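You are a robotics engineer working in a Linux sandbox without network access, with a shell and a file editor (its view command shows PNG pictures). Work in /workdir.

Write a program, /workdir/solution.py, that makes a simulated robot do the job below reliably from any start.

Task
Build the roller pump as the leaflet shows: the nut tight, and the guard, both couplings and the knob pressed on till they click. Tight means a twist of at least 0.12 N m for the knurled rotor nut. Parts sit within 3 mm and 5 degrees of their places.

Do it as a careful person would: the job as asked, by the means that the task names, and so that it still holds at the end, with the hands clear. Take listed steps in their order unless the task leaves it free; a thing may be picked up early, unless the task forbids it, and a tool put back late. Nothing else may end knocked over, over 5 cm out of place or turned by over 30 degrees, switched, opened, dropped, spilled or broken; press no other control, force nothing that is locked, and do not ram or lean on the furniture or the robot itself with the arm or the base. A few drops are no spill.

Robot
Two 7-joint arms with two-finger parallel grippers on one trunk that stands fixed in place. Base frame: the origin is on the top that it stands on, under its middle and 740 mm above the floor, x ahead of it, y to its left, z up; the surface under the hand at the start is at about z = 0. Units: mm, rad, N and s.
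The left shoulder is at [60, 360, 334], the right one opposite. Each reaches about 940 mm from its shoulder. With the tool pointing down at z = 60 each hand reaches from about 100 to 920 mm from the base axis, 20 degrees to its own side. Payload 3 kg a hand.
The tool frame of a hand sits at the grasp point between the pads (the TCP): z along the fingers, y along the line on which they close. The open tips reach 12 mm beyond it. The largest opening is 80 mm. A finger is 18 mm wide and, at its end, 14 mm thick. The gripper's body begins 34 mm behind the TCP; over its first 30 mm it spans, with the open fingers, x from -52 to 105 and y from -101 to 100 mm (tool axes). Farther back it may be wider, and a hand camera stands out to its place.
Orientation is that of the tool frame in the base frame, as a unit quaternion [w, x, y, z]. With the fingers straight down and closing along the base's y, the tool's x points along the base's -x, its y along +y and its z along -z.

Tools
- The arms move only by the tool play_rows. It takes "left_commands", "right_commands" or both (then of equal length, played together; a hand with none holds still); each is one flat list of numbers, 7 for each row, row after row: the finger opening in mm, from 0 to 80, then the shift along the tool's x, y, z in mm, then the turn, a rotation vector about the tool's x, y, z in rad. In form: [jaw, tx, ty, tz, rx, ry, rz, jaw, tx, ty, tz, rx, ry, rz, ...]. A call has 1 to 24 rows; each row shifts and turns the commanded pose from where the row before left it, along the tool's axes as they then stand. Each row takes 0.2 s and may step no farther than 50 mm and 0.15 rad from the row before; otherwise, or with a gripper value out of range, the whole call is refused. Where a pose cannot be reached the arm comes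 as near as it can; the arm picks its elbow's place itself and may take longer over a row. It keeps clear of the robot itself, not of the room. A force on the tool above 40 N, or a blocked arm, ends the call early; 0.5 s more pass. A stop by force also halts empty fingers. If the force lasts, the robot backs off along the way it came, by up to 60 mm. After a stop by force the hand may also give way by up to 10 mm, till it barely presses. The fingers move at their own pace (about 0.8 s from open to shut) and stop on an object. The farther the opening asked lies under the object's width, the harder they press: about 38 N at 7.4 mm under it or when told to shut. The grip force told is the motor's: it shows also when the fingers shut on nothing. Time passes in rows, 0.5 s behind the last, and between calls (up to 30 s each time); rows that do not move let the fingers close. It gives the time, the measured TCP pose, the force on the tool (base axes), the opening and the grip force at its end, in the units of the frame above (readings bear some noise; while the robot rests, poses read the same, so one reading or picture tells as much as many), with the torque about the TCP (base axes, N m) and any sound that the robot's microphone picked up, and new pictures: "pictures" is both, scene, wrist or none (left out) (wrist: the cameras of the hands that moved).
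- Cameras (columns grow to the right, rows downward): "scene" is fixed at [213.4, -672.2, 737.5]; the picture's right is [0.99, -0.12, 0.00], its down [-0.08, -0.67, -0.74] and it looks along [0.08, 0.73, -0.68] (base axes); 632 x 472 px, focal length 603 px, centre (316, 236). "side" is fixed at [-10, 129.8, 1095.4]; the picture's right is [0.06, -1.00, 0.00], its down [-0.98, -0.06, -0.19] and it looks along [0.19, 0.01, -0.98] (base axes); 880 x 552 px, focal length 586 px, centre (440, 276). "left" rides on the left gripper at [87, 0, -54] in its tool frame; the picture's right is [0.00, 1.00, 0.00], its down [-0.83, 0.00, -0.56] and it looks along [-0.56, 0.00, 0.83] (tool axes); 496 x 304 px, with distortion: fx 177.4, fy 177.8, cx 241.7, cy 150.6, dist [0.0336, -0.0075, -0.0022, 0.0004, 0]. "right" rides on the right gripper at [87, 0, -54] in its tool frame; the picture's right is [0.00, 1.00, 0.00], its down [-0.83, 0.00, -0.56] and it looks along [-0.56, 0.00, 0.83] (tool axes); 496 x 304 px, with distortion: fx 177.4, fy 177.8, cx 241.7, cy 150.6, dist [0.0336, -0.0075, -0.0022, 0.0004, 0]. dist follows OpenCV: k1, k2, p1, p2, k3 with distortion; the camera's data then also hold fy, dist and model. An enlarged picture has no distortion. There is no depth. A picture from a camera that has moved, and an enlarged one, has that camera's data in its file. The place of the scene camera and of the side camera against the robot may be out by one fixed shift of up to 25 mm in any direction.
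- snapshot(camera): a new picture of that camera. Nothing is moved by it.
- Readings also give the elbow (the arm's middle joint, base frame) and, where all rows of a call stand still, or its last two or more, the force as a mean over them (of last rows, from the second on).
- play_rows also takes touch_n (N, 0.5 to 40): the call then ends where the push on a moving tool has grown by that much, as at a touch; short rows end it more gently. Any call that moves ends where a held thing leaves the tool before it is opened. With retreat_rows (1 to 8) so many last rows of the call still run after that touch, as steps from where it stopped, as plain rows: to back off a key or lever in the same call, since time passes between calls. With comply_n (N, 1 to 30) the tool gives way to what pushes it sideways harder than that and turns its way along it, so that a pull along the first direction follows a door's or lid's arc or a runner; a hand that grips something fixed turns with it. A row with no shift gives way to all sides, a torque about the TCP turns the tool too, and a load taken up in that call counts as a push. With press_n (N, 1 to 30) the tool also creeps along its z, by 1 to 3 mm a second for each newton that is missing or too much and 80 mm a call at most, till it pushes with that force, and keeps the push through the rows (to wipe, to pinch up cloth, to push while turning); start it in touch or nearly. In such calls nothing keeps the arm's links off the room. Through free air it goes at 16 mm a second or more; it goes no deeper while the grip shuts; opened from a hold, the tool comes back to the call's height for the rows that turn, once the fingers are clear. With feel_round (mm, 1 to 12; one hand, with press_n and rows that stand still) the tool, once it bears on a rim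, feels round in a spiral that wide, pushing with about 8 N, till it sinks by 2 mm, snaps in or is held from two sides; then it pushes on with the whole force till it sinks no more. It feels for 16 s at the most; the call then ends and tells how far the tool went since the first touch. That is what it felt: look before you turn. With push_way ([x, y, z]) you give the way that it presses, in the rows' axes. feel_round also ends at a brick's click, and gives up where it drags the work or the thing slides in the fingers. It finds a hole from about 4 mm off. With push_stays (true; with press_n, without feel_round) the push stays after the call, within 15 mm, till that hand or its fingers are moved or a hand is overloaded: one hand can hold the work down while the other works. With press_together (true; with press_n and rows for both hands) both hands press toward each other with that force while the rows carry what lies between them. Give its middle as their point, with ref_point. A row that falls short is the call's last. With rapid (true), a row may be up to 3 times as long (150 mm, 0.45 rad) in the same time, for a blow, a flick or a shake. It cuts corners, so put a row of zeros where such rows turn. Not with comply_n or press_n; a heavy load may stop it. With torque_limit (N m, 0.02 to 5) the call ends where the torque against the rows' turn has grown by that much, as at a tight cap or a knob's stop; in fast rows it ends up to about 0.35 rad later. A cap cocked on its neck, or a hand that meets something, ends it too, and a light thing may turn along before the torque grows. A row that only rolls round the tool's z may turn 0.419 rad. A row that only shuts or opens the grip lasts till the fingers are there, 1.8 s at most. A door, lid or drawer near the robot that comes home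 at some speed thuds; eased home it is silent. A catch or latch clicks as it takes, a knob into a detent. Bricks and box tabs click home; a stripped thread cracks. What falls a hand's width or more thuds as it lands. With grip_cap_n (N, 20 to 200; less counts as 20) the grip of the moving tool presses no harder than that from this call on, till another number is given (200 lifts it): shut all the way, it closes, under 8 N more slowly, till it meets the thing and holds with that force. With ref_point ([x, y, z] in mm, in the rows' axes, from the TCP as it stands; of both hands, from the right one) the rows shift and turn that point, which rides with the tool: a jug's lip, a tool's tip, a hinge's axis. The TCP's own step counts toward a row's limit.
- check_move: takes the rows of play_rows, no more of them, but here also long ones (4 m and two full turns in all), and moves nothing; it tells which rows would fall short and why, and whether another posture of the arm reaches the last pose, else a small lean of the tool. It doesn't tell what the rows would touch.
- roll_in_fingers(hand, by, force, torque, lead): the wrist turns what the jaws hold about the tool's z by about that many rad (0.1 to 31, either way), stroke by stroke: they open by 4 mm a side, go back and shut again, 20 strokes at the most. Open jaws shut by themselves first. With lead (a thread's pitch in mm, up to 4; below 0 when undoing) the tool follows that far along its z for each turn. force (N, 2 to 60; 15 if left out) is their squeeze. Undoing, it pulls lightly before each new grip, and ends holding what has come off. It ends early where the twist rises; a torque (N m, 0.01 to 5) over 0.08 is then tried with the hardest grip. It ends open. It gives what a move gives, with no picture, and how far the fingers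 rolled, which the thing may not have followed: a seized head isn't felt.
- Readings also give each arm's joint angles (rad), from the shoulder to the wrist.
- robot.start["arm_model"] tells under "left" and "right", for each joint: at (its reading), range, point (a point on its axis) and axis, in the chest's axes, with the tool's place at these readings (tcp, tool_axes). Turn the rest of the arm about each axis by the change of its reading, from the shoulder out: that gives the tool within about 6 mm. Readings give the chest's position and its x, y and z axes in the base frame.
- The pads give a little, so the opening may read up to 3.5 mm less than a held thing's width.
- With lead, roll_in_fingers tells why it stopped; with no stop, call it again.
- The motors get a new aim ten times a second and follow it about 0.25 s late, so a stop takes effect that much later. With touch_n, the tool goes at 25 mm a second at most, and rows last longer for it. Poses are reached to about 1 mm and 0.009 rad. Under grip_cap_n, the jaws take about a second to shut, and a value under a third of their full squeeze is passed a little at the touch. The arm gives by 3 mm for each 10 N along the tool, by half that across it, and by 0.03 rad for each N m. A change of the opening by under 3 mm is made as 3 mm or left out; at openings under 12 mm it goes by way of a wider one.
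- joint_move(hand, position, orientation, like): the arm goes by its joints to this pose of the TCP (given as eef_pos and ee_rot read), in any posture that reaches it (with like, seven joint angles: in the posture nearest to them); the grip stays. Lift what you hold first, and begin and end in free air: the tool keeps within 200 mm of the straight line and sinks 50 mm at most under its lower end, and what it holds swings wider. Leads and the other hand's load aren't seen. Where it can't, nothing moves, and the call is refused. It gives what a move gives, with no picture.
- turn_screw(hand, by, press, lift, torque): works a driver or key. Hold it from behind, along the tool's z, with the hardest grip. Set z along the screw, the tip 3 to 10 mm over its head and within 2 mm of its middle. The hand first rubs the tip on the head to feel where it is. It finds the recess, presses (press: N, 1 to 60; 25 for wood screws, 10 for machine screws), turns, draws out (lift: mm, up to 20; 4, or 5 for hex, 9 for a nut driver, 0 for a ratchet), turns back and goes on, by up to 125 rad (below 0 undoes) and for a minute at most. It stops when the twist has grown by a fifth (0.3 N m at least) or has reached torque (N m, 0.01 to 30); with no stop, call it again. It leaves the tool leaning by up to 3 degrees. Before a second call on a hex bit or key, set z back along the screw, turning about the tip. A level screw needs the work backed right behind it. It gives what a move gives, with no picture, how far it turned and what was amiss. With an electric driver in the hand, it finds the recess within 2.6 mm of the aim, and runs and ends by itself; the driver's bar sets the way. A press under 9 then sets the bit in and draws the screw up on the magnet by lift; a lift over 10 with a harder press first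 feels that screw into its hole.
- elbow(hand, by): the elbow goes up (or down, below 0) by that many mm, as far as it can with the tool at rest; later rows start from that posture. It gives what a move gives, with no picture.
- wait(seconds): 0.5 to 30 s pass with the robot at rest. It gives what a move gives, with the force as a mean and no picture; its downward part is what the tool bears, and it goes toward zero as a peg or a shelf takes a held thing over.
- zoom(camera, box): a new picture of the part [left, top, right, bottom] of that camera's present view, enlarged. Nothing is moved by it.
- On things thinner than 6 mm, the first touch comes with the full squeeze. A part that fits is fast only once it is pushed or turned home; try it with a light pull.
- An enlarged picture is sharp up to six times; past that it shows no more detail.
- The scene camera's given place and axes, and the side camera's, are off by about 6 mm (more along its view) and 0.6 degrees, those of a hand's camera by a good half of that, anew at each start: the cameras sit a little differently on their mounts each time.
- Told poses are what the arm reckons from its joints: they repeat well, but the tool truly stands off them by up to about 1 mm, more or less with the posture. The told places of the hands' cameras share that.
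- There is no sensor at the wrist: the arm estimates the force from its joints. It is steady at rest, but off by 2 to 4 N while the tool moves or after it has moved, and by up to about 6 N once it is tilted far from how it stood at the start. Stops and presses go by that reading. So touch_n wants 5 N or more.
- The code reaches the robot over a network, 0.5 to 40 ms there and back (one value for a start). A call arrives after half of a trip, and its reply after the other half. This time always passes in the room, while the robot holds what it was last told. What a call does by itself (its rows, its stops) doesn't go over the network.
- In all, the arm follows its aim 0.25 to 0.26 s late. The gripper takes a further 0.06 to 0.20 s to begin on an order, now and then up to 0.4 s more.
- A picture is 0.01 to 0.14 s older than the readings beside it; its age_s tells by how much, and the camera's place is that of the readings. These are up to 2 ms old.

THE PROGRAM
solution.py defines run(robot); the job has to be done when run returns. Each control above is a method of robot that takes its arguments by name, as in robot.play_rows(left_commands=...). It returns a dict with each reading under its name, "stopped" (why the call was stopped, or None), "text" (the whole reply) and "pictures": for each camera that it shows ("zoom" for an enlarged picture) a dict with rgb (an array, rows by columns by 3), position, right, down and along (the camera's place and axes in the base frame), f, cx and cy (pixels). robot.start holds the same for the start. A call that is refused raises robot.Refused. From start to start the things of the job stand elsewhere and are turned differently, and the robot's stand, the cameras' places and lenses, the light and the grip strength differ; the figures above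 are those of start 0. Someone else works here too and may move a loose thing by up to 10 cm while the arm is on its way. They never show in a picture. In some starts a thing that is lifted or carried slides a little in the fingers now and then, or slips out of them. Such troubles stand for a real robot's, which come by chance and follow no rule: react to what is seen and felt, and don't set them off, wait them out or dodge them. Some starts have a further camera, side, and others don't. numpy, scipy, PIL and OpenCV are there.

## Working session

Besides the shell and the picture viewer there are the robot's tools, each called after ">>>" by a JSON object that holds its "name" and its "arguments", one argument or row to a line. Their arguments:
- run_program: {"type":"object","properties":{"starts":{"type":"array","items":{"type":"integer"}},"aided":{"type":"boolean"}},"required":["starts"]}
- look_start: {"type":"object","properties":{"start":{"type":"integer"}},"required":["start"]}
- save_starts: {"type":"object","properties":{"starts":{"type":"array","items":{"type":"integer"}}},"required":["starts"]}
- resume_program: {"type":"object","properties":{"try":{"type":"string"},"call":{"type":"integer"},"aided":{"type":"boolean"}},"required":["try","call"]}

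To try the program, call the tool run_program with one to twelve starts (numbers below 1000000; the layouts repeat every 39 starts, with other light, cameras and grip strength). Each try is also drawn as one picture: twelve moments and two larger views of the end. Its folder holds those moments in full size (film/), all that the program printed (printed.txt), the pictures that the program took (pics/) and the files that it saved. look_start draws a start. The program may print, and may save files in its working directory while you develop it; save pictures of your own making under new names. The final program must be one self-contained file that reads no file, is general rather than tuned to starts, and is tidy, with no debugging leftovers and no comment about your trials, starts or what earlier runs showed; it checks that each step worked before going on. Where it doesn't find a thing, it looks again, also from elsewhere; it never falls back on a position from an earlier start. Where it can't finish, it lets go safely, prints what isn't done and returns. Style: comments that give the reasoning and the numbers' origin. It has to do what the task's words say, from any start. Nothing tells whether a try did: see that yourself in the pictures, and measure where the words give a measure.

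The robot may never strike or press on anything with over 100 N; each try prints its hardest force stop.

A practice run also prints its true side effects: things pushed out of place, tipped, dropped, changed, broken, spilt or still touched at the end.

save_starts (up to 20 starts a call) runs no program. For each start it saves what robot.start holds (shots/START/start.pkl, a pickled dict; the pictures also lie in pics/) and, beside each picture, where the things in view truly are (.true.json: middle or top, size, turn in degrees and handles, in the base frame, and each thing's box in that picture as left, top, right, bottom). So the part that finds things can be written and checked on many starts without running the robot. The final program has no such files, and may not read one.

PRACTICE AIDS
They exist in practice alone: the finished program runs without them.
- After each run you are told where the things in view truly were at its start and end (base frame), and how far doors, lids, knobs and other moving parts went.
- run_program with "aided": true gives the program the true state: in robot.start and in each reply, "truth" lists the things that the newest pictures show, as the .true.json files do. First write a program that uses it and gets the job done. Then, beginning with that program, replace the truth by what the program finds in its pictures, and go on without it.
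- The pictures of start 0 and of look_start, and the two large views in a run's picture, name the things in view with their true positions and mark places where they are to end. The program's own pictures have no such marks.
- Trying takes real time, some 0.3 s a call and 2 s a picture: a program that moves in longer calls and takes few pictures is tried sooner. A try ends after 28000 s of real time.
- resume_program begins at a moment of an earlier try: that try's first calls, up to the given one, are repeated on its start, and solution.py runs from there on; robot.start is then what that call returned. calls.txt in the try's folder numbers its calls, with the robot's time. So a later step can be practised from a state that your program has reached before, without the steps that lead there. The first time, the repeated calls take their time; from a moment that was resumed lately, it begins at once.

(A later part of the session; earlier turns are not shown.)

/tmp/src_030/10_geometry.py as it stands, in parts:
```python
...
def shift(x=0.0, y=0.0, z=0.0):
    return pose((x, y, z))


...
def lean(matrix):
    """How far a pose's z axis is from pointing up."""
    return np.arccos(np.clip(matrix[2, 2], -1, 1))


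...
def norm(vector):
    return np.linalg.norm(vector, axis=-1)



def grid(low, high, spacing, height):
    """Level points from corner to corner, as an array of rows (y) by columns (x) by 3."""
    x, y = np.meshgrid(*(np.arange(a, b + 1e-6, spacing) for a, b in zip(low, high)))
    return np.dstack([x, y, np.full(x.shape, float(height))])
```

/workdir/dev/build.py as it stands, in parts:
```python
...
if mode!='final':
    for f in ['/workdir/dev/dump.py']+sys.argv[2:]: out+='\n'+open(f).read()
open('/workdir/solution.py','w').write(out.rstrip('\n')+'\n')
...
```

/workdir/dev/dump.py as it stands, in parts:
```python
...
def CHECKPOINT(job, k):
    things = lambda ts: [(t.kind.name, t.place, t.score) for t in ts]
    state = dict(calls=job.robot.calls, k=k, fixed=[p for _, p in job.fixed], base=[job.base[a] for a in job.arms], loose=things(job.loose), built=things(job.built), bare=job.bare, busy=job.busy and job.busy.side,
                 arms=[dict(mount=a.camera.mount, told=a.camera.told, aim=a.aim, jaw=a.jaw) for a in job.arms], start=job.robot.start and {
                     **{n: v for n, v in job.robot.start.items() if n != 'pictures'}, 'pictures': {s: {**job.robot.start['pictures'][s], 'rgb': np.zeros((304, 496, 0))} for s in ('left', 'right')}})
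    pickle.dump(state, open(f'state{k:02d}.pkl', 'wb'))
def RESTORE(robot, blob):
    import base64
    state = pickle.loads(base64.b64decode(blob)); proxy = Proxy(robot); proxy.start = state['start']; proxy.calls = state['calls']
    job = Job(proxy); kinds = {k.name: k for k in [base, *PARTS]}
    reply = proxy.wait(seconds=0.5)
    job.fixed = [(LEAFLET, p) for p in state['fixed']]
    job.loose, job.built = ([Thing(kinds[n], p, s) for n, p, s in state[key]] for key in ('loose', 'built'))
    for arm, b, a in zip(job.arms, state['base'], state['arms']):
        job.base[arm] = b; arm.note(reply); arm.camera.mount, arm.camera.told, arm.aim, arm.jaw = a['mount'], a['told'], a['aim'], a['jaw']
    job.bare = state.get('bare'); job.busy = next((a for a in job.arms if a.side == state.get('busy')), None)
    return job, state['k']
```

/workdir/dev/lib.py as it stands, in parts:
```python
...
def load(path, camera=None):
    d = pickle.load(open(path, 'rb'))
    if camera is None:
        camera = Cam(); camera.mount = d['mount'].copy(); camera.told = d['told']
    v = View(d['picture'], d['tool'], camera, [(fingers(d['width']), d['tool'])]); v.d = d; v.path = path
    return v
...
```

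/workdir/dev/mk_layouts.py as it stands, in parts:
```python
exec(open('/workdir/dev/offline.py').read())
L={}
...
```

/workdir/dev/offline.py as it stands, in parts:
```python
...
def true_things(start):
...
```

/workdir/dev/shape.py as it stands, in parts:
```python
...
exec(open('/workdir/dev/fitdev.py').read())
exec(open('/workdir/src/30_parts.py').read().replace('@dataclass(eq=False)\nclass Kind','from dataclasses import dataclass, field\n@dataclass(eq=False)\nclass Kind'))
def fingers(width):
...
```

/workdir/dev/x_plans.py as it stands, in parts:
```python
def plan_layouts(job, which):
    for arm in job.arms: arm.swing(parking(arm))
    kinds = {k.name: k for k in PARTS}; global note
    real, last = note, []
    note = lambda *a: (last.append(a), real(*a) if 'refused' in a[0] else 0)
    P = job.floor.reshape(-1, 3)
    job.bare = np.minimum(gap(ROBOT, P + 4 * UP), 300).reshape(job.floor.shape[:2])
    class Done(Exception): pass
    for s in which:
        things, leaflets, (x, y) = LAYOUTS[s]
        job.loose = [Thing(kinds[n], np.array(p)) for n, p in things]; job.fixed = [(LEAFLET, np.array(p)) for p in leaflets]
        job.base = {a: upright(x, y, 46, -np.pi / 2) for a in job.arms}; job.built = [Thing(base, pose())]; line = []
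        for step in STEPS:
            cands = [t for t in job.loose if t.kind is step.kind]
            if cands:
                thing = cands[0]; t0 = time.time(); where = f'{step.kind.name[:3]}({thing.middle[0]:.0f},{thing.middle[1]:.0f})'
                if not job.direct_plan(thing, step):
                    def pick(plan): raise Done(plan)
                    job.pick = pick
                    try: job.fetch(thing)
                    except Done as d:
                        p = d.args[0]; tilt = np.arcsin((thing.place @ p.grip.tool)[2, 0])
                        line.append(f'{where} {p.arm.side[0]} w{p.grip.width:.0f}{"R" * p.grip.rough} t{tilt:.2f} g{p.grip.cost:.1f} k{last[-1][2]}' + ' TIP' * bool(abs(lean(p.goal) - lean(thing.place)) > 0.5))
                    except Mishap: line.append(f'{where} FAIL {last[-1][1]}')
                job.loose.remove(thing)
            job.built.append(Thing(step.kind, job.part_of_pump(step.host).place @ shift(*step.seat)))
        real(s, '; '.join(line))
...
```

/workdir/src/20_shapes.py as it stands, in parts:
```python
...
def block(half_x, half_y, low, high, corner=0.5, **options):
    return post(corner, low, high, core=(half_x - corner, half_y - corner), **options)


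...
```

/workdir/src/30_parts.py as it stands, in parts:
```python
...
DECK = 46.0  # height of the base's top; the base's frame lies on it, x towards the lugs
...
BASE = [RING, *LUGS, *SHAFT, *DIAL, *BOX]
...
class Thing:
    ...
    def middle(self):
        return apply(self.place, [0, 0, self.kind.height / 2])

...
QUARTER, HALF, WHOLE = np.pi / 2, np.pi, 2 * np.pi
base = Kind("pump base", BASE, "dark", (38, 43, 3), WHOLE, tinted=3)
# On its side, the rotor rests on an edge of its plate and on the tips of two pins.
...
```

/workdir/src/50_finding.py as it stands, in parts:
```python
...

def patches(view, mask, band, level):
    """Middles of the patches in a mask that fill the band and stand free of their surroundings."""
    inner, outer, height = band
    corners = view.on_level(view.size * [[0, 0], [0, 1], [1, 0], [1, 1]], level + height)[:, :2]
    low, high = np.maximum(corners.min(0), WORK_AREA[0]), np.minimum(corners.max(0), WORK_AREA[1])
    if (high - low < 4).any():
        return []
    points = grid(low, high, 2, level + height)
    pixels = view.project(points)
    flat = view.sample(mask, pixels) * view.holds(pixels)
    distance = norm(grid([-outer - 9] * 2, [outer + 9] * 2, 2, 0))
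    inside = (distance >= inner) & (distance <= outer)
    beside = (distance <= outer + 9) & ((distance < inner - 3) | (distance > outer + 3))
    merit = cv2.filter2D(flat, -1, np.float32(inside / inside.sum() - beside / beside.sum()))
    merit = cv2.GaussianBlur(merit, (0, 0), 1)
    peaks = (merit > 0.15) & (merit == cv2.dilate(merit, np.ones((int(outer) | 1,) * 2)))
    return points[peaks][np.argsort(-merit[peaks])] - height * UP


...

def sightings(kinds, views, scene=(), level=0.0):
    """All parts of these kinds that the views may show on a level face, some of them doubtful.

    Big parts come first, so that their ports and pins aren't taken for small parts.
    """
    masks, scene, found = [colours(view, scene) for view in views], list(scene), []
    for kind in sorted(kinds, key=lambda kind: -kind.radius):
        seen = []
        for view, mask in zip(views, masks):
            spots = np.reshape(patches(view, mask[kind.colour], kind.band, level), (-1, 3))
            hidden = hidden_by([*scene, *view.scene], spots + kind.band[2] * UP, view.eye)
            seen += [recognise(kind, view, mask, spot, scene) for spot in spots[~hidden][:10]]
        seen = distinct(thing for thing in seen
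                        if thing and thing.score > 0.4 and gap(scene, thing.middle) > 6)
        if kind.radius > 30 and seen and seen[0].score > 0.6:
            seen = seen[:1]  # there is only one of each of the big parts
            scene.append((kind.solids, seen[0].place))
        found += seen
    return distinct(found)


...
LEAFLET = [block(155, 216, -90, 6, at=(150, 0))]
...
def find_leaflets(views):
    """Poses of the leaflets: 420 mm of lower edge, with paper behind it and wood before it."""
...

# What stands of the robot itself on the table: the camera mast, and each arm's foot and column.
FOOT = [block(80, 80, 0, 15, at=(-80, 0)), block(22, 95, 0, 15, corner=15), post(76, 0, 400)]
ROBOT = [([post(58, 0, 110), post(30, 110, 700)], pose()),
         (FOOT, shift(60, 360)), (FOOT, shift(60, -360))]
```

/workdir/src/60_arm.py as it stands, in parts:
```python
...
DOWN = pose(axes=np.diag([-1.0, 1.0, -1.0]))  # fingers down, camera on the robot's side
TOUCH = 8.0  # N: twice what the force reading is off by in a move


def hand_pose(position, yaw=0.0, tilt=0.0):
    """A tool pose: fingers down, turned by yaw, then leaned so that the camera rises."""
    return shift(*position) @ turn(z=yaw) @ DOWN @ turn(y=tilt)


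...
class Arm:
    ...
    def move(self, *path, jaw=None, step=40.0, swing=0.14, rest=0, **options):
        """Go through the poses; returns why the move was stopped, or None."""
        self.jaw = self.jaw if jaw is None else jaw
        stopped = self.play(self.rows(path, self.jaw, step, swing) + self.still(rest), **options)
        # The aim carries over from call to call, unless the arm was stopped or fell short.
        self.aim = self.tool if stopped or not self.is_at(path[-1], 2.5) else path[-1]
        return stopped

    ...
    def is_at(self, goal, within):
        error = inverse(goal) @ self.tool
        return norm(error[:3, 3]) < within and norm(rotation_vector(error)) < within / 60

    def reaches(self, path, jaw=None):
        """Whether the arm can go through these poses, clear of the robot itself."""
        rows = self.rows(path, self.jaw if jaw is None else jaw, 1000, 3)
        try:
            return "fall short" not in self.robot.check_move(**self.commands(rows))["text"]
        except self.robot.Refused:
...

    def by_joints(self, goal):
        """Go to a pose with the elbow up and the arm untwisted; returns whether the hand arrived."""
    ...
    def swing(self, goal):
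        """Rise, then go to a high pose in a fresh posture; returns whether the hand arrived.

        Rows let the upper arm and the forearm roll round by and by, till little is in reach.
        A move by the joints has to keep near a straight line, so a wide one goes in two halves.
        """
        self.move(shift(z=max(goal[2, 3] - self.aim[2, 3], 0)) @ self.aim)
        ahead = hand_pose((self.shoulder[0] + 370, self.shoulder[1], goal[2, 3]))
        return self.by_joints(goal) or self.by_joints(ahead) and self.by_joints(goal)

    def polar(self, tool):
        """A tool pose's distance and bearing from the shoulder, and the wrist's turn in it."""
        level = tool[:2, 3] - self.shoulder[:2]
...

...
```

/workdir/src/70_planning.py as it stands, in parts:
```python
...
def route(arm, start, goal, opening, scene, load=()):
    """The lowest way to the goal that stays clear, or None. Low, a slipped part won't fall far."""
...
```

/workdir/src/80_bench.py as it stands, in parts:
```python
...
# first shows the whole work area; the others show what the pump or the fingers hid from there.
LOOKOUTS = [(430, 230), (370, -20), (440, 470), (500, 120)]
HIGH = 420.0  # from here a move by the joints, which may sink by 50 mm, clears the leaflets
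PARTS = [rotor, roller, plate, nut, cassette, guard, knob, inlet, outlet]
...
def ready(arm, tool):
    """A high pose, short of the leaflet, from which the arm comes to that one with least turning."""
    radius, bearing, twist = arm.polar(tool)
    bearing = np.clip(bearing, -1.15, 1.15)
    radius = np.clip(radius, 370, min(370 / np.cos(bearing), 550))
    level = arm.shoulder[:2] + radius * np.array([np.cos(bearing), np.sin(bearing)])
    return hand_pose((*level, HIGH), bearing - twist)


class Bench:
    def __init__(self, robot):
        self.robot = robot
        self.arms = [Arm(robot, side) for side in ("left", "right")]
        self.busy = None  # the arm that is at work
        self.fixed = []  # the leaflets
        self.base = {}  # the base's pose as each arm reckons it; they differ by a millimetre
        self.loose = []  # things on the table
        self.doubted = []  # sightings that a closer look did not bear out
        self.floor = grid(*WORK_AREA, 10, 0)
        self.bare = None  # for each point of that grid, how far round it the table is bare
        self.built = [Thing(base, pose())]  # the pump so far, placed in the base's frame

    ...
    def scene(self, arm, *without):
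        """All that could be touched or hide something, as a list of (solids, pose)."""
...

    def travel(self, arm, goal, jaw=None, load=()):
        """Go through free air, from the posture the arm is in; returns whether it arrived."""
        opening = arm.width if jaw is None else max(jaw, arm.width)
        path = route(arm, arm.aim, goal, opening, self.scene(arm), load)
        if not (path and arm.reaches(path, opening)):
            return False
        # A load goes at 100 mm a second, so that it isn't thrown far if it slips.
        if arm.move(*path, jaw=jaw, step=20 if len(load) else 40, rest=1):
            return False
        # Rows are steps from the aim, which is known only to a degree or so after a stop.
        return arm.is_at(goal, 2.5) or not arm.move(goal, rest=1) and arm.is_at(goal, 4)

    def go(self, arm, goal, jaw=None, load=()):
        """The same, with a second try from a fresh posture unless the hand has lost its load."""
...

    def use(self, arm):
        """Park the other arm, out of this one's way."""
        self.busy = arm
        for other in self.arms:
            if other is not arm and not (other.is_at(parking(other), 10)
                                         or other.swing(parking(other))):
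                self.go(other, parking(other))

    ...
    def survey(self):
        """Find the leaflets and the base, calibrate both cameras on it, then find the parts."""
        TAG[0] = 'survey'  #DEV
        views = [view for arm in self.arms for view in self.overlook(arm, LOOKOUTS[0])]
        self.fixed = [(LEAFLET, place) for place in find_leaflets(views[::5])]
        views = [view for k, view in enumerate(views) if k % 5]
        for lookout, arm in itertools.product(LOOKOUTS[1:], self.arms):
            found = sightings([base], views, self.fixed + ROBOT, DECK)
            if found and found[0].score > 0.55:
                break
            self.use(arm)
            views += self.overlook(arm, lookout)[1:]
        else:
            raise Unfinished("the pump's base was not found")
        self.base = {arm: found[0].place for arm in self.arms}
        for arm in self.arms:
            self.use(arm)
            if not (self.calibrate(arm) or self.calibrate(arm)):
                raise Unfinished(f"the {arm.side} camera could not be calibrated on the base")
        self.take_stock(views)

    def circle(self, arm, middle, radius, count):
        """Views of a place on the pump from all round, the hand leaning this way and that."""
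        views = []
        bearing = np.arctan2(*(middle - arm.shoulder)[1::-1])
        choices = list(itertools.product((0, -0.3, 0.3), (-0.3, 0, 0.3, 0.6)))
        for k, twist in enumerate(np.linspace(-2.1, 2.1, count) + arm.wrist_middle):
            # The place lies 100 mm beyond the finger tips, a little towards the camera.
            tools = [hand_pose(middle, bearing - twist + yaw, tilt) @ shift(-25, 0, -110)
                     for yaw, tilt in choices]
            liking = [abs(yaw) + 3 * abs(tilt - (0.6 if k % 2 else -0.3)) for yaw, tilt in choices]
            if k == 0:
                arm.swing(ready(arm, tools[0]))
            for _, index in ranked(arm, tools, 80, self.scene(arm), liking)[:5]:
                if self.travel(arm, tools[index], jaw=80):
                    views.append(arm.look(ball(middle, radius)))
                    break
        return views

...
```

View /tmp/m.png

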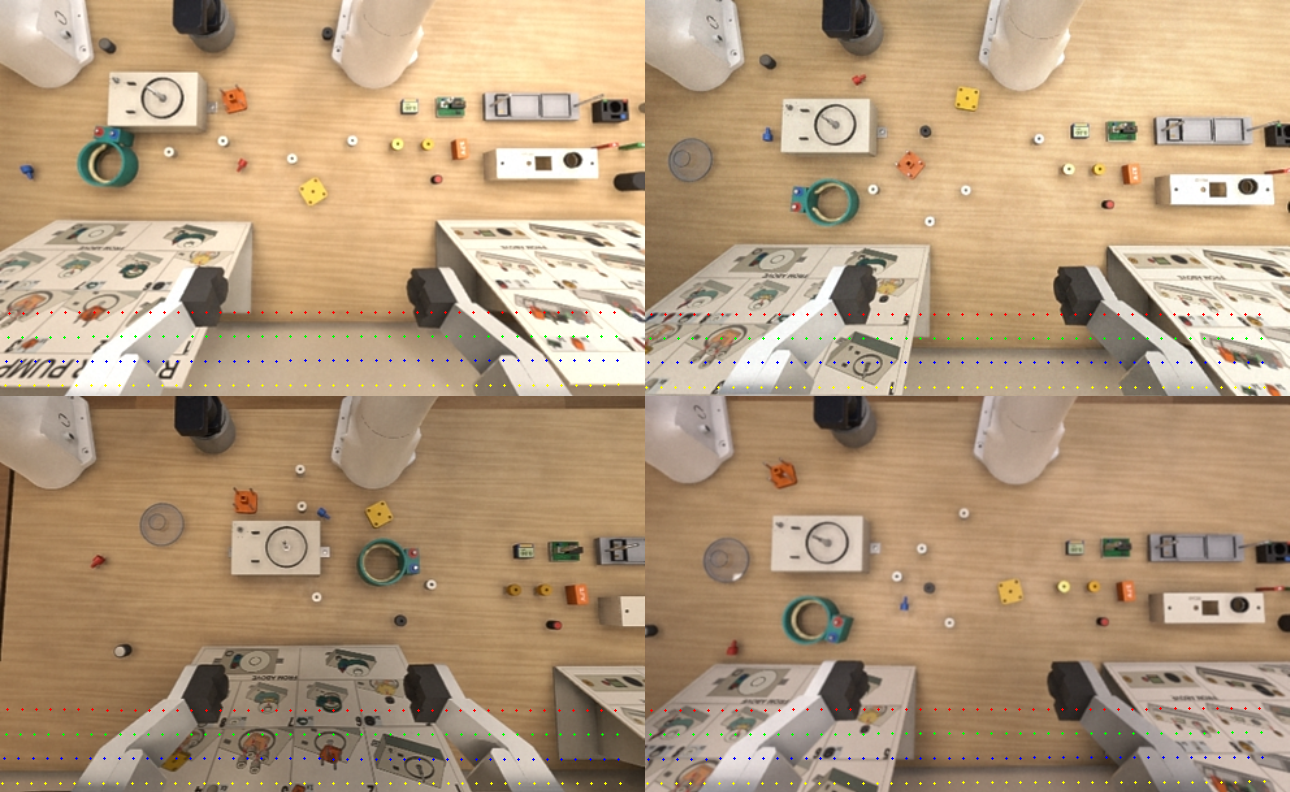

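```bash
cd /workdir && python3 - <<'E'
def sub(p,a,b):
    s=open(p).read(); assert s.count(a)==1,(p,a,s.count(a)); open(p,'w').write(s.replace(a,b))
sub('src/30_parts.py','"dark", (38, 43, 3), WHOLE','"dark", (38, 43, DECK + 3), WHOLE')
sub('src/50_finding.py','def patches(view, mask, band, level):','def patches(view, mask, band):')
sub('src/50_finding.py','[1, 1]], level + height)[:, :2]','[1, 1]], height)[:, :2]')
sub('src/50_finding.py','grid(low, high, 2, level + height)','grid(low, high, 2, height)')
sub('src/50_finding.py','def sightings(kinds, views, scene=(), level=0.0):\n    """All parts of these kinds that the views may show on a level face,','def sightings(kinds, views, scene=()):\n    """All parts of these kinds that the views may show on the table,')
sub('src/50_finding.py','kind.band, level), (-1, 3))','kind.band), (-1, 3))')
sub('src/50_finding.py','''# What stands of the robot itself''','''def wall(leaflets):
    """The wall behind the table: beyond the leaflets' props, which are 200 mm deep."""
    x = max((place[0, 3] + 200 for place in leaflets), default=620)
    return [block(500, 2000, 0, 2000)], shift(x + 500)


# What stands of the robot itself''')
sub('src/60_arm.py','''        Rows let the upper arm and the forearm roll round by and by, till little is in reach.
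        A move by the joints has to keep near a straight line, so a wide one goes in two halves.
        """
        self.move(shift(z=max(goal[2, 3] - self.aim[2, 3], 0)) @ self.aim)
        ahead = hand_pose((self.shoulder[0] + 370, self.shoulder[1], goal[2, 3]))
        return self.by_joints(goal) or self.by_joints(ahead) and self.by_joints(goal)
''','''        Rows let the upper arm and the forearm roll round by and by, till little is in reach.
        A move by the joints bulges towards the wall, so a wide one goes in two halves.
        """
        risen = shift(z=max(goal[2, 3] - self.aim[2, 3], 0)) @ self.aim
        self.move(risen, shift(x=min(NEAR - risen[0, 3], 0)) @ risen)
        wide = abs(self.polar(goal)[1] - self.polar(self.aim)[1]) > 1
        ahead = hand_pose((NEAR, self.shoulder[1], goal[2, 3]))
        return (not wide or self.by_joints(ahead)) and self.by_joints(goal)
''')
sub('src/60_arm.py','''is off by in a move
''','''is off by in a move
NEAR = 420.0  # up to this x, a hand that is high over the table keeps off the leaflets and the wall
''')
sub('src/80_bench.py','[(430, 230), (370, -20), (440, 470), (500, 120)]','[(410, 230), (370, -20), (400, 470), (270, 60)]')
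sub('src/80_bench.py','''    radius = np.clip(radius, 370, min(370 / np.cos(bearing), 550))
''','''    ahead = NEAR - arm.shoulder[0]
    radius = np.clip(radius, ahead, min(ahead / np.cos(bearing), 550))
''')
sub('src/80_bench.py','self.fixed = []  # the leaflets','self.fixed = [wall([])]  # and the leaflets, once they have been seen')
s=open('src/80_bench.py').read()
old=s[s.index('    def travel(self'):s.index('    def use(self')]
sub('src/80_bench.py',old,'''    def go(self, arm, goal, jaw=None, load=(), may_swing=True):
        """Go through free air, if need be from a fresh posture; returns whether the hand arrived."""
        def free_path():
            path = route(arm, arm.aim, goal, opening, self.scene(arm), load)
            return path if path and arm.reaches(path, opening) else None

        opening = arm.width if jaw is None else max(jaw, arm.width)
        path = free_path() or may_swing and arm.swing(ready(arm, goal)) and free_path()
        # A load goes at 100 mm a second, so that it isn't thrown far if it slips.
        if not path or arm.move(*path, jaw=jaw, step=20 if len(load) else 40, rest=1):
            return False
        # Rows are steps from the aim, which is known only to a degree or so after a stop.
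        return arm.is_at(goal, 2.5) or not arm.move(goal, rest=1) and arm.is_at(goal, 4)

''')
sub('src/80_bench.py','self.travel(arm, tools[index], jaw=80)','self.go(arm, tools[index], jaw=80, may_swing=False)')
sub('src/80_bench.py','''        self.fixed = [(LEAFLET, place) for place in find_leaflets(views[::5])]
''','''        leaflets = find_leaflets(views[::5])
        self.fixed = [wall(leaflets), *((LEAFLET, place) for place in leaflets)]
''')
sub('src/80_bench.py','self.fixed + ROBOT, DECK)','self.fixed + ROBOT)')
sub('dev/dump.py',"fixed=[p for _, p in job.fixed]","fixed=[p for _, p in job.fixed[1:]]")
sub('dev/dump.py',"job.fixed = [(LEAFLET, p) for p in state['fixed']]","job.fixed = [wall(state['fixed'])] + [(LEAFLET, p) for p in state['fixed']]")
sub('dev/offline.py',"job.fixed = [(LEAFLET, p) for p in state['fixed']]","job.fixed = [wall(state['fixed'])] + [(LEAFLET, p) for p in state['fixed']]")
sub('dev/x_plans.py',"job.fixed = [(LEAFLET, np.array(p)) for p in leaflets]","job.fixed = [wall(np.array(leaflets))] + [(LEAFLET, np.array(p)) for p in leaflets]")
E
grep -n "travel" src/*.py
cat > /tmp/t.py <<'E'
exec(open('/workdir/dev/offline.py').read())
for s in (8,20,30,37,38,4,5,15,19,46,50,45):
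    views=[load(f'/workdir/runs/033_start{s}/v{k:03d}.pkl') for k in range(1,11)]
    L=find_leaflets(views[::5]); fixed=[wall(L),*((LEAFLET,p) for p in L)]
    views=[v for k,v in enumerate(views) if k%5]; t0=time.time()
    f=sightings([base],views,fixed+ROBOT)
    loose=sightings(PARTS,views,fixed+ROBOT+[(BASE,f[0].place)])
    miss=[(t.kind.name,t.middle) for t in true_things(s) if not any(o.kind is t.kind and norm(o.middle-t.middle)<20 and abs(lean(o.place)-lean(t.place))<.3 for o in loose)]
    false=[(o.kind.name[:3],o.middle.astype(int),round(o.score,2)) for o in loose if not any(o.kind is t.kind and norm(o.middle-t.middle)<20 and abs(lean(o.place)-lean(t.place))<.3 for t in true_things(s))]
    print(s,'wall',int(fixed[0][1][0,3]-500),[(t.place[:3,3].astype(int),round(t.score,2)) for t in f],'MISS',miss,'FALSE',false,round(time.time()-t0))
E
python3 /tmp/t.py
```

```text
8 wall 622 [(array([174, -77,  45]), np.float64(0.91))] MISS [] FALSE [('nut', array([337, 492,   7]), np.float64(0.6)), ('rol', array([324, 634,   9]), np.float64(0.54)), ('rol', array([158, 605,   9]), np.float64(0.41)), ('nut', array([157, 635,  11]), np.float64(0.4)), ('kno', array([ 535, -526,    8]), np.float64(0.4))] 16
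20 wall 722 [(array([279, 171,  45]), np.float64(0.82))] MISS [] FALSE [('rol', array([ 283, -610,    9]), np.float64(0.63)), ('rol', array([ 178, -607,    9]), np.float64(0.47)), ('out', array([ 185, -644,    8]), np.float64(0.47)), ('kno', array([ 181, -589,   12]), np.float64(0.44)), ('kno', array([ 280, -571,    8]), np.float64(0.43)), ('nut', array([ 524, -423,   11]), np.float64(0.43)), ('nut', array([283, 353,  11]), np.float64(0.41))] 14
30 wall 722 [(array([271, -31,  45]), np.float64(0.78))] MISS [] FALSE [('nut', array([271, 594,  11]), np.float64(0.58)), ('nut', array([435, 543,   7]), np.float64(0.57)), ('rol', array([277, 493,   9]), np.float64(0.5)), ('rol', array([277, 476,   9]), np.float64(0.5))] 15
37 wall 726 [(array([273, -25,  45]), np.float64(0.84))] MISS [] FALSE [('kno', array([364, 451,   8]), np.float64(0.63)), ('rol', array([ 407, -126,    9]), np.float64(0.54)), ('rol', array([438, 535,   9]), np.float64(0.48)), ('kno', array([274, 484,   8]), np.float64(0.46)), ('rol', array([280, 550,   9]), np.float64(0.43))] 13
38 wall 726 [(array([279, -30,  45]), np.float64(0.83))] MISS [] FALSE [('rol', array([277, 472,   9]), np.float64(0.54)), ('rol', array([431, 535,   9]), np.float64(0.47)), ('rol', array([276, 488,   9]), np.float64(0.45)), ('nut', array([270, 587,  11]), np.float64(0.42))] 15
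4 wall 722 [(array([276,  68,  45]), np.float64(0.84))] MISS [] FALSE [('nut', array([280, 576,   7]), np.float64(0.63)), ('nut', array([437, 642,   7]), np.float64(0.59)), ('kno', array([ 520, -433,    8]), np.float64(0.43))] 17
5 wall 722 [(array([ 270, -129,   45]), np.float64(0.84))] MISS [] FALSE [('kno', array([354, 352,   8]), np.float64(0.58)), ('nut', array([431, 439,   7]), np.float64(0.58)), ('kno', array([514, 426,  12]), np.float64(0.57)), ('nut', array([274, 375,   7]), np.float64(0.53)), ('kno', array([267, 488,  12]), np.float64(0.49)), ('rol', array([512, -51,   9]), np.float64(0.48)), ('kno', array([252, 558,   8]), np.float64(0.43)), ('kno', array([376, 634,  12]), np.float64(0.42)), ('kno', array([289, 555,  12]), np.float64(0.42))] 16
15 wall 674 [(array([225, -29,  45]), np.float64(0.93))] MISS [] FALSE [('kno', array([  70, -205,    8]), np.float64(0.95)), ('kno', array([314, 458,   8]), np.float64(0.66)), ('rol', array([236, 478,   9]), np.float64(0.59)), ('nut', array([390, 544,   7]), np.float64(0.56)), ('nut', array([228, 595,  11]), np.float64(0.54)), ('rol', array([236, 494,   9]), np.float64(0.5))] 13
19 wall 674 [(array([222,  22,  45]), np.float64(0.89))] MISS [] FALSE [('rol', array([384, 591,   9]), np.float64(0.57)), ('kno', array([230, 529,  12]), np.float64(0.53)), ('kno', array([219, 608,  12]), np.float64(0.45))] 13
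46 wall 726 [(array([275, -20,  45]), np.float64(0.81))] MISS [] FALSE [('rol', array([428, 535,   9]), np.float64(0.56)), ('kno', array([275, 473,  12]), np.float64(0.49)), ('kno', array([265, 587,  12]), np.float64(0.41))] 19
50 wall 726 [(array([279, -26,  45]), np.float64(0.82))] MISS [] FALSE [('rol', array([280, 470,   9]), np.float64(0.56)), ('nut', array([ 7, 66, 11]), np.float64(0.56)), ('rol', array([433, 531,   9]), np.float64(0.54)), ('kno', array([272, 483,   8]), np.float64(0.45)), ('nut', array([273, 585,  11]), np.float64(0.4))] 14
45 wall 726 [(array([276, -26,  45]), np.float64(0.81))] MISS [] FALSE [('rol', array([284, 476,   9]), np.float64(0.59)), ('rol', array([438, 539,   9]), np.float64(0.57)), ('rol', array([283, 492,   9]), np.float64(0.57)), ('nut', array([279, 593,  11]), np.float64(0.54)), ('rol', array([274, 558,   9]), np.float64(0.4))] 15
```

```bash
cd /workdir && python3 dev/build.py dev && timeout 500 python3 dev/mock.py 2>&1 | tail -3; rm -rf runs/033_start{20,30,37,38,4,5,15,19,46,45}/pics; df -h /workdir | tail -1
```

```text
Stopped, since the pump's base was not found. Not fitted: rotor, roller, roller, roller, roller, plate, nut, cassette, guard, knob, outlet coupling, inlet coupling.
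mock ok 33
/dev/vda        252G  2.8G   79G   4% /
```

>>> {"name": "run_program", "arguments": {
  "starts": [8,37]
}}

```text
start 8: the program ran to its end; ended at 1050 s after 1466 calls; force stops 0; side effects: none; picture: runs/034_start8/film.png
truly, at the start (base frame, mm): pump rotor middle [161.0, 52.0, 16.0], turned 14.0 degrees; nylon roller middle [254.0, 33.0, 9.0], turned -67.0 degrees; nylon roller middle [278.0, -81.0, 9.0], turned -131.0 degrees; nylon roller middle [252.0, 309.0, 9.0], turned 25.0 degrees; nylon roller middle [291.0, 181.0, 9.0], turned 92.0 degrees; rotor plate middle [361.0, 225.0, 4.0], turned 32.0 degrees; hose cassette middle [292.0, -202.0, 25.0], turned 171.0 degrees; knurled rotor nut middle [11.0, 256.0, 7.0], turned -16.0 degrees; rotor guard middle [202.0, -531.0, 12.0], turned -112.0 degrees; inlet coupling middle [321.0, -387.0, 9.0], turned 27.0 degrees; outlet coupling middle [306.0, 70.0, 9.0], turned -30.0 degrees; speed knob middle [40.0, -229.0, 9.0], turned 152.0 degrees; pump leaflet middle [521.0, -116.0, 133.0], turned -90.0 degrees
truly, at the end (base frame, mm): pump rotor middle [175.0, -78.0, 64.0], turned 0.0 degrees; nylon roller middle [191.0, -61.0, 65.0], turned -100.0 degrees; nylon roller middle [192.0, -94.0, 65.0], turned 57.0 degrees; nylon roller middle [158.0, -61.0, 65.0], turned -28.0 degrees; rotor plate middle [175.0, -78.0, 78.0], turned 0.0 degrees; hose cassette middle [292.0, -202.0, 25.0], turned 171.0 degrees; knurled rotor nut middle [11.0, 256.0, 7.0], turned -16.0 degrees; rotor guard middle [202.0, -531.0, 12.0], turned -112.0 degrees; inlet coupling middle [321.0, -387.0, 9.0], turned 27.0 degrees; outlet coupling middle [306.0, 70.0, 9.0], turned -30.0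 degrees; speed knob middle [40.0, -229.0, 9.0], turned 152.0 degrees; meter cover middle [305.0, 700.0, 23.0], turned -90.0 degrees; meter chassis middle [175.0, 700.0, 32.0], turned -90.0 degrees; filtered sample flask middle [190.0, -855.0, 9.0], turned -95.0 degrees; optics block middle [186.0, 870.0, 10.0], turned -90.0 degrees; measuring vial middle [175.0, 955.0, 31.0], turned -90.0 degrees
Trying again: the nut is where no hand can get at it.
Trying again: the nut is not where it was seen.
Trying again: the nut is not where it was seen.
Trying again: the nut is not where it was seen.
Trying again: the nut is not where it was seen.
Trying again: the nut is not where it was seen.
Trying again: the nut is not where it was seen.
Trying again: the nut is where no hand can get at it.
Trying again: the nut is not where it was seen.
Trying again: the nut is not where it was seen.
Trying again: the nut is not where it was seen.
Trying again: the nut is not where it was seen.
Stopped, since the nut could not be fitted. Not fitted: nut, cassette, guard, knob, outlet coupling, inlet coupling.

start 37: the program ran to its end; ended at 891 s after 611 calls; force stops 0; side effects: none; picture: runs/034_start37/film.png
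truly, at the start (base frame, mm): pump rotor middle [345.0, 226.0, 16.0], turned -54.0 degrees; nylon roller middle [457.0, 356.0, 9.0], turned -153.0 degrees; nylon roller middle [412.0, 54.0, 9.0], turned -72.0 degrees; nylon roller middle [458.0, 288.0, 9.0], turned -22.0 degrees; nylon roller middle [219.0, 104.0, 9.0], turned -53.0 degrees; rotor plate middle [305.0, 313.0, 4.0], turned 113.0 degrees; hose cassette middle [421.0, -52.0, 25.0], turned -93.0 degrees; knurled rotor nut middle [336.0, 89.0, 7.0], turned 106.0 degrees; rotor guard middle [396.0, -255.0, 12.0], turned -8.0 degrees; inlet coupling middle [352.0, -404.0, 9.0], turned -34.0 degrees; outlet coupling middle [210.0, -173.0, 9.0], turned -134.0 degrees; speed knob middle [440.0, -154.0, 9.0], turned -120.0 degrees; pump leaflet middle [598.0, 28.0, 133.0], turned -93.0 degrees; thumb nut middle [360.0, 455.0, 9.0], turned 90.0 degrees; reading knob middle [435.0, 540.0, 9.0], turned 90.0 degrees; thumb nut middle [360.0, 520.0, 9.0], turned 90.0 degrees
truly, at the end (base frame, mm): pump rotor middle [275.0, -28.0, 64.0], turned -179.0 degrees; nylon roller middle [258.0, -11.0, 65.0], turned 170.0 degrees; nylon roller middle [292.0, -44.0, 65.0], turned -9.0 degrees; nylon roller middle [259.0, -45.0, 65.0], turned -146.0 degrees; rotor plate middle [276.0, -27.0, 78.0], turned 0.0 degrees; hose cassette middle [275.0, -42.0, 71.0], turned -90.0 degrees; knurled rotor nut middle [275.0, -28.0, 90.0], turned 121.0 degrees; rotor guard middle [275.0, -29.0, 93.0], turned 52.0 degrees; inlet coupling middle [260.0, -90.0, 103.0], turned -119.0 degrees; outlet coupling middle [291.0, -90.0, 102.0], turned -34.0 degrees; pond sample flask middle [190.0, -805.0, 9.0], turned -86.0 degrees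; meter chassis middle [275.0, 750.0, 32.0], turned -90.0 degrees; filtered sample flask middle [290.0, -805.0, 9.0], turned -95.0 degrees; meter cover middle [405.0, 750.0, 23.0], turned -90.0 degrees; optics block middle [286.0, 920.0, 10.0], turned -90.0 degrees
Trying again: the cassette slipped out of the fingers.
```

```bash
cd /workdir && awk '/ cassette$/{f=1} f' runs/034_start37/log.txt | cut -c1-210 | head -150
```

```text
[753s v62] cassette
[759s v62]   plan right 0 6 2.19 [421.8  -37.36  24.4 ] [274.48 -27.52  47.05] 52 0.00 0.00
[763s v63]   hover [-0.2   0.34  0.  ] 0.92
[766s v64]   down [ 0.03 -0.31  0.65] [0.92, 0.81] [ 0.25 -0.45 -0.3 ]
[769s v64]   gripped 51.80 [0.606, 0.368, 0.021, 2.55, -0.038, 0.223, -0.853]
[771s v64]     #312 play_rows [418.1, -96.9, 96.3] stop 3 (right hand): the held thing left the tool
[771s v64]   MISHAP the cassette slipped out of the fingers
[773s v64] cassette
[806s v74] loose kno440,-153:1.00 gua396,-255:0.98 cas421,-39:0.89 out208,-173L:0.63 inl352,-404L:0.56 kno360,455:0.52 kno279,489:0.48 kno266,557L:0.45
[812s v74]   plan right 0 6 2.19 [421.42 -39.21  24.4 ] [274.48 -27.52  47.05] 52 0.00 0.00
[815s v75]   hover [-0.05  0.36  0.  ] 0.93
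[820s v76]   down [ 0.02 -0.27  0.45] [0.92, 0.8] [ 0.11 -0.01  0.2 ]
[822s v76]   gripped 51.80 [0.607, 0.367, 0.017, 2.553, -0.01, 0.22, -0.894]
[828s v77]   measure 67.90 held [-0.07 -0.26 -0.38] -0.27 0.67 host [ 0.06 -0.09 -0.01] 0.00 0.88
[830s v78]   measure 56.10 held [ 0.13 -0.09 -0.02] -0.03 0.69 host [ 0.09 -0.04 -0.01] 0.00 0.81
[832s v78]   passed 50 [ 0.39  0.52 45.22] [ 1.3  0.  -0.7]
[835s v79]   measure 12.40 held [ 0.06 -0.02 -0.  ] 0.05 0.69 host [0.17 0.11 0.02] 0.01 0.74
[838s v79]   passed 6 [0.05 0.08 1.2 ] [ 1.5  0.2 -1.2]
[845s v79]   pressed [ 0.09  0.83 -0.09] [ 1.5 -1.1  3.6]
[848s v80]   check [ 0.01  0.1  -0.69] 0.86 True
[848s v80] guard
[851s v80]   plan right 0 72 3.71 [ 395.65 -254.8    11.7 ] [274.49 -27.51  81.55] 36 0.00 0.00
[853s v81]   hover [0.69 0.31 0.  ] 0.96
[856s v82]   down [-0.22 -0.34  0.64] [1.0, 0.95] [0.18 0.28 0.  ]
[858s v82]   gripped 34.90 [0.321, 0.302, -0.009, 2.813, 0.03, 0.028, -0.768]
[865s v83]   measure 21.90 held [ 0.19 -0.21 -0.18] 0.16 0.90 host [ 0.76  0.04 -0.13] -0.02 0.69
[868s v84]   measure 10.80 held [ 0.05 -0.05 -0.04] 0.04 0.91 host [ 0.32 -0.03 -0.16] -0.01 0.70
[872s v84]     #389 play_rows [274.7, -27.3, 104.6] stop 6 (right hand): touch
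[872s v84]   passed 5 [-0.43  0.03  2.2 ] [1.  1.5 0.8]
[873s v84]     push 104.50 103.60 [1.05 1.   3.14]
[875s v84]     push 104.50 102.60 [0.53 0.2  6.21]
[876s v84]     push 104.40 101.60 [0.55 1.39 8.38]
[878s v84]     push 104.40 100.60 [ 0.04  0.61 11.15]
[879s v84]     push 104.40 99.60 [-0.63 -0.3  14.13]
[880s v84]     push 104.30 98.60 [-1.24 -1.1  17.  ]
[882s v84]     push 104.30 97.60 [-1.79 -2.02 19.83]
[883s v84]     push 104.20 96.60 [-2.49 -2.9  22.55]
[885s v84]     #398 play_rows [274.9, -27.0, 103.1] heard: snap
[885s v84]     push 103.10 95.60 [-3.1  -4.01 23.36]
[890s v85]   check [0.03 0.12 0.69] 0.85 True
[890s v85] knob
[900s v85]   plan left 0 21 3.31 [ 440.09 -153.41    8.75] [ 238.86 -121.76   48.58] 26 0.00 0.00
[903s v86]   hover [ 0.7  -0.58  0.  ] 0.88
[903s v86]   flipped 0.64
[907s v87]   down [-0.27  0.08  0.21] [0.85, 0.67] [ 0.26  0.23 -0.2 ]
[908s v87]   gripped 24.80 [0.319, 0.934, 0.653, 1.77, -0.82, 0.731, 1.162]
[914s v88]   measure 28.90 held [0.05 0.01 0.04] -0.14 0.78 host [-0.01  0.18 -0.03] -0.01 0.61
[917s v89]   measure 17.90 held [ 0.02  0.01 -0.03] -0.07 0.79 host [ 0.24 -0.21  0.05] 0.02 0.72
[920s v89]   passed 11.50 [ 0.02 -0.08  6.6 ] [ 0.6 -1.6  1.6]
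[921s v89]     push 69.10 69.34 [ 0.74 -1.37  0.85]
[922s v89]     push 67.90 68.34 [ 0.85 -0.76  0.52]
[924s v89]     push 67.20 67.34 [ 0.42 -0.78  0.54]
[926s v89]     push 65.90 66.34 [ 0.77 -0.91  0.51]
[928s v89]     push 64.90 65.34 [ 0.93 -0.91  0.52]
[930s v89]     push 64.40 64.34 [ 1.05 -0.55  2.62]
[931s v89]     push 64.40 63.34 [ 0.94 -0.29  4.1 ]
[933s v89]     push 64.20 62.34 [0.87 0.27 6.69]
[934s v89]     push 64.20 61.34 [0.69 1.39 9.56]
[937s v89]     push 64.10 60.34 [ 0.16 -0.1  11.61]
[938s v89]     push 64.10 59.34 [-0.01  0.86 14.4 ]
[941s v89]     #439 play_rows [238.8, -122.5, 63.4] heard: snap
[941s v89]     push 63.40 58.34 [ 0.08  1.17 14.62]
[945s v90]   check [-0.12 -0.09 -0.38] 0.86 True
[945s v90] outlet coupling
[964s v90]   no plan [[12.2, 12.5, 12.5], [14.9, 15.2, 15.4]]
[983s v90]   no plan [[13.8, 14.3, 14.4], [10.5, 10.5, 10.6]]
[995s v90]   plan left 0 339 5.45 [ 208.35 -172.83    8.3 ] [  83.81 -162.13    8.86] 28.01 3.00 0.00
[999s v91]   hover [ 1.08 -1.06  0.  ] 0.70
[1004s v92]   down [0.03 0.38 0.59] [0.68, 0.47] [-0.26 -0.49  0.4 ]
[1006s v92]   gripped 15.80 [0.592, 0.77, 0.644, 2.094, -0.88, 0.574, 0.274]
[1028s v92]     #489 play_rows [80.1, -150.9, 12.7] stop 9 (left hand): touch
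[1032s v92] outlet coupling
[1035s v92]     #493 play_rows [78.8, -150.0, 321.0] left hand out of reach, approached as far as the arm can: row 7 (row 7: the arm would meet the other arm; short by 23.0 mm and 0.0 rad)
[1063s v102] loose out83,-148L:0.70 inl352,-404L:0.60
[1090s v102]    swing refused left [ 267.83 -104.18  420.  ] it found no way there; nothing moved
[1094s v102]   plan left 12 20 11.03 [  83.36 -147.69    8.3 ] [290.38 -88.97  86.97] 17 0.25 1.32
[1101s v103]   hover [ 1.66 -0.97  0.  ] 0.70
[1107s v104]   down [-0.39  0.16  0.46] [0.71, 0.75] [0.68 0.47 0.19]
[1109s v104]   gripped 15.80 [1.157, 0.567, 0.311, 2.269, -1.14, 0.417, 2.079]
[1122s v105]   measure 26.80 held [-0.31  0.04 -0.47] 0.12 0.82 host [0.49 0.1  0.01] 0.01 0.63
[1127s v106]   measure 13.60 held [ 0.   -0.   -0.04] -0.04 0.84 host [ 0.04 -0.35 -0.03] -0.01 0.67
[1134s v106]     #555 play_rows [295.0, -93.7, 107.8] stop 6 (left hand): touch
[1134s v106]   passed 8.40 [-0.38  0.19  7.39] [0.6 1.1 8.4]
[1137s v106]     push 107.60 106.80 [ 0.45  1.56 10.96]
[1140s v106]     push 107.60 105.80 [ 0.43  1.54 10.99]
[1144s v106]     push 107.40 104.80 [ 0.25  2.31 13.53]
[1147s v106]     push 106.20 103.80 [ 0.    2.5  15.17]
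[1149s v106]     push 105.80 102.80 [-0.47  2.91 16.71]
[1152s v106]     push 105.70 101.80 [-1.07  0.67 17.09]
[1155s v106]     push 105.00 100.80 [-1.15  1.65 20.06]
[1159s v106]     #563 play_rows [295.4, -94.0, 101.2] heard: snap
[1159s v106]     push 101.20 99.80 [-0.09  1.17 13.82]
[1168s v107]   check [-0.13  0.29 -0.93] 0.59 True
[1168s v107] inlet coupling
[1171s v107]     #569 play_rows [314.5, -112.0, 369.3] left hand out of reach, approached as far as the arm can: row 6 (row 6: the arm is stretched; short by 11.0 mm and 0.0 rad)
[1186s v107]   plan right 2 10 12.03 [ 351.77 -403.91    8.3 ] [258.97 -88.7   87.48] 17 0.85 0.72
[1190s v108]   hover [0.71 0.72 0.  ] 0.74
[1196s v109]   down [ 0.06 -0.23  1.09] [0.71, 0.82] [-0.06  0.27 -0.85]
[1198s v109]   gripped 15.80 [-0.195, 0.485, -0.075, 2.435, 0.325, 1.073, 0.047]
[1215s v110]   measure 26.00 held [-0.01 -0.15  0.01] -0.01 0.78 host [ 0.58 -0.42 -0.03] 0.02 0.71
[1221s v111]   measure 14.50 held [-0.02 -0.1  -0.  ] -0.01 0.83 host [-0.02 -0.17 -0.04] 0.03 0.72
[1229s v111]     #596 play_rows [255.9, -95.8, 109.1] stop 5 (right hand): touch
[1229s v111]   passed 8.40 [-0.14 -0.35  6.53] [0.6 0.9 2.3]
[1232s v111]     push 109.00 108.10 [0.04 0.75 5.28]
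[1235s v111]     push 108.60 107.10 [-0.59  0.55  8.11]
[1238s v111]     push 107.40 106.10 [-0.62  0.1  10.36]
[1242s v111]     push 106.90 105.10 [ 0.1  -0.59 12.04]
[1245s v111]     push 106.70 104.10 [ 0.27 -0.74 13.38]
[1249s v111]     push 104.20 103.10 [ 0.29 -0.49  8.28]
[1252s v111]     #603 play_rows [255.8, -95.6, 103.7] heard: snap
[1252s v111]     push 103.70 102.10 [ 0.1  -0.71  8.24]
[1261s v112]   check [ 0.   -0.02  1.51] 0.69 True
[1263s v112]     #609 play_rows [246.9, -110.2, 375.9] right hand out of reach, approached as far as the arm can: row 6 (row 6: joint 5, 6 at its end (1 is at the shoulder); short by 6.0 mm and 0.0 rad)
```

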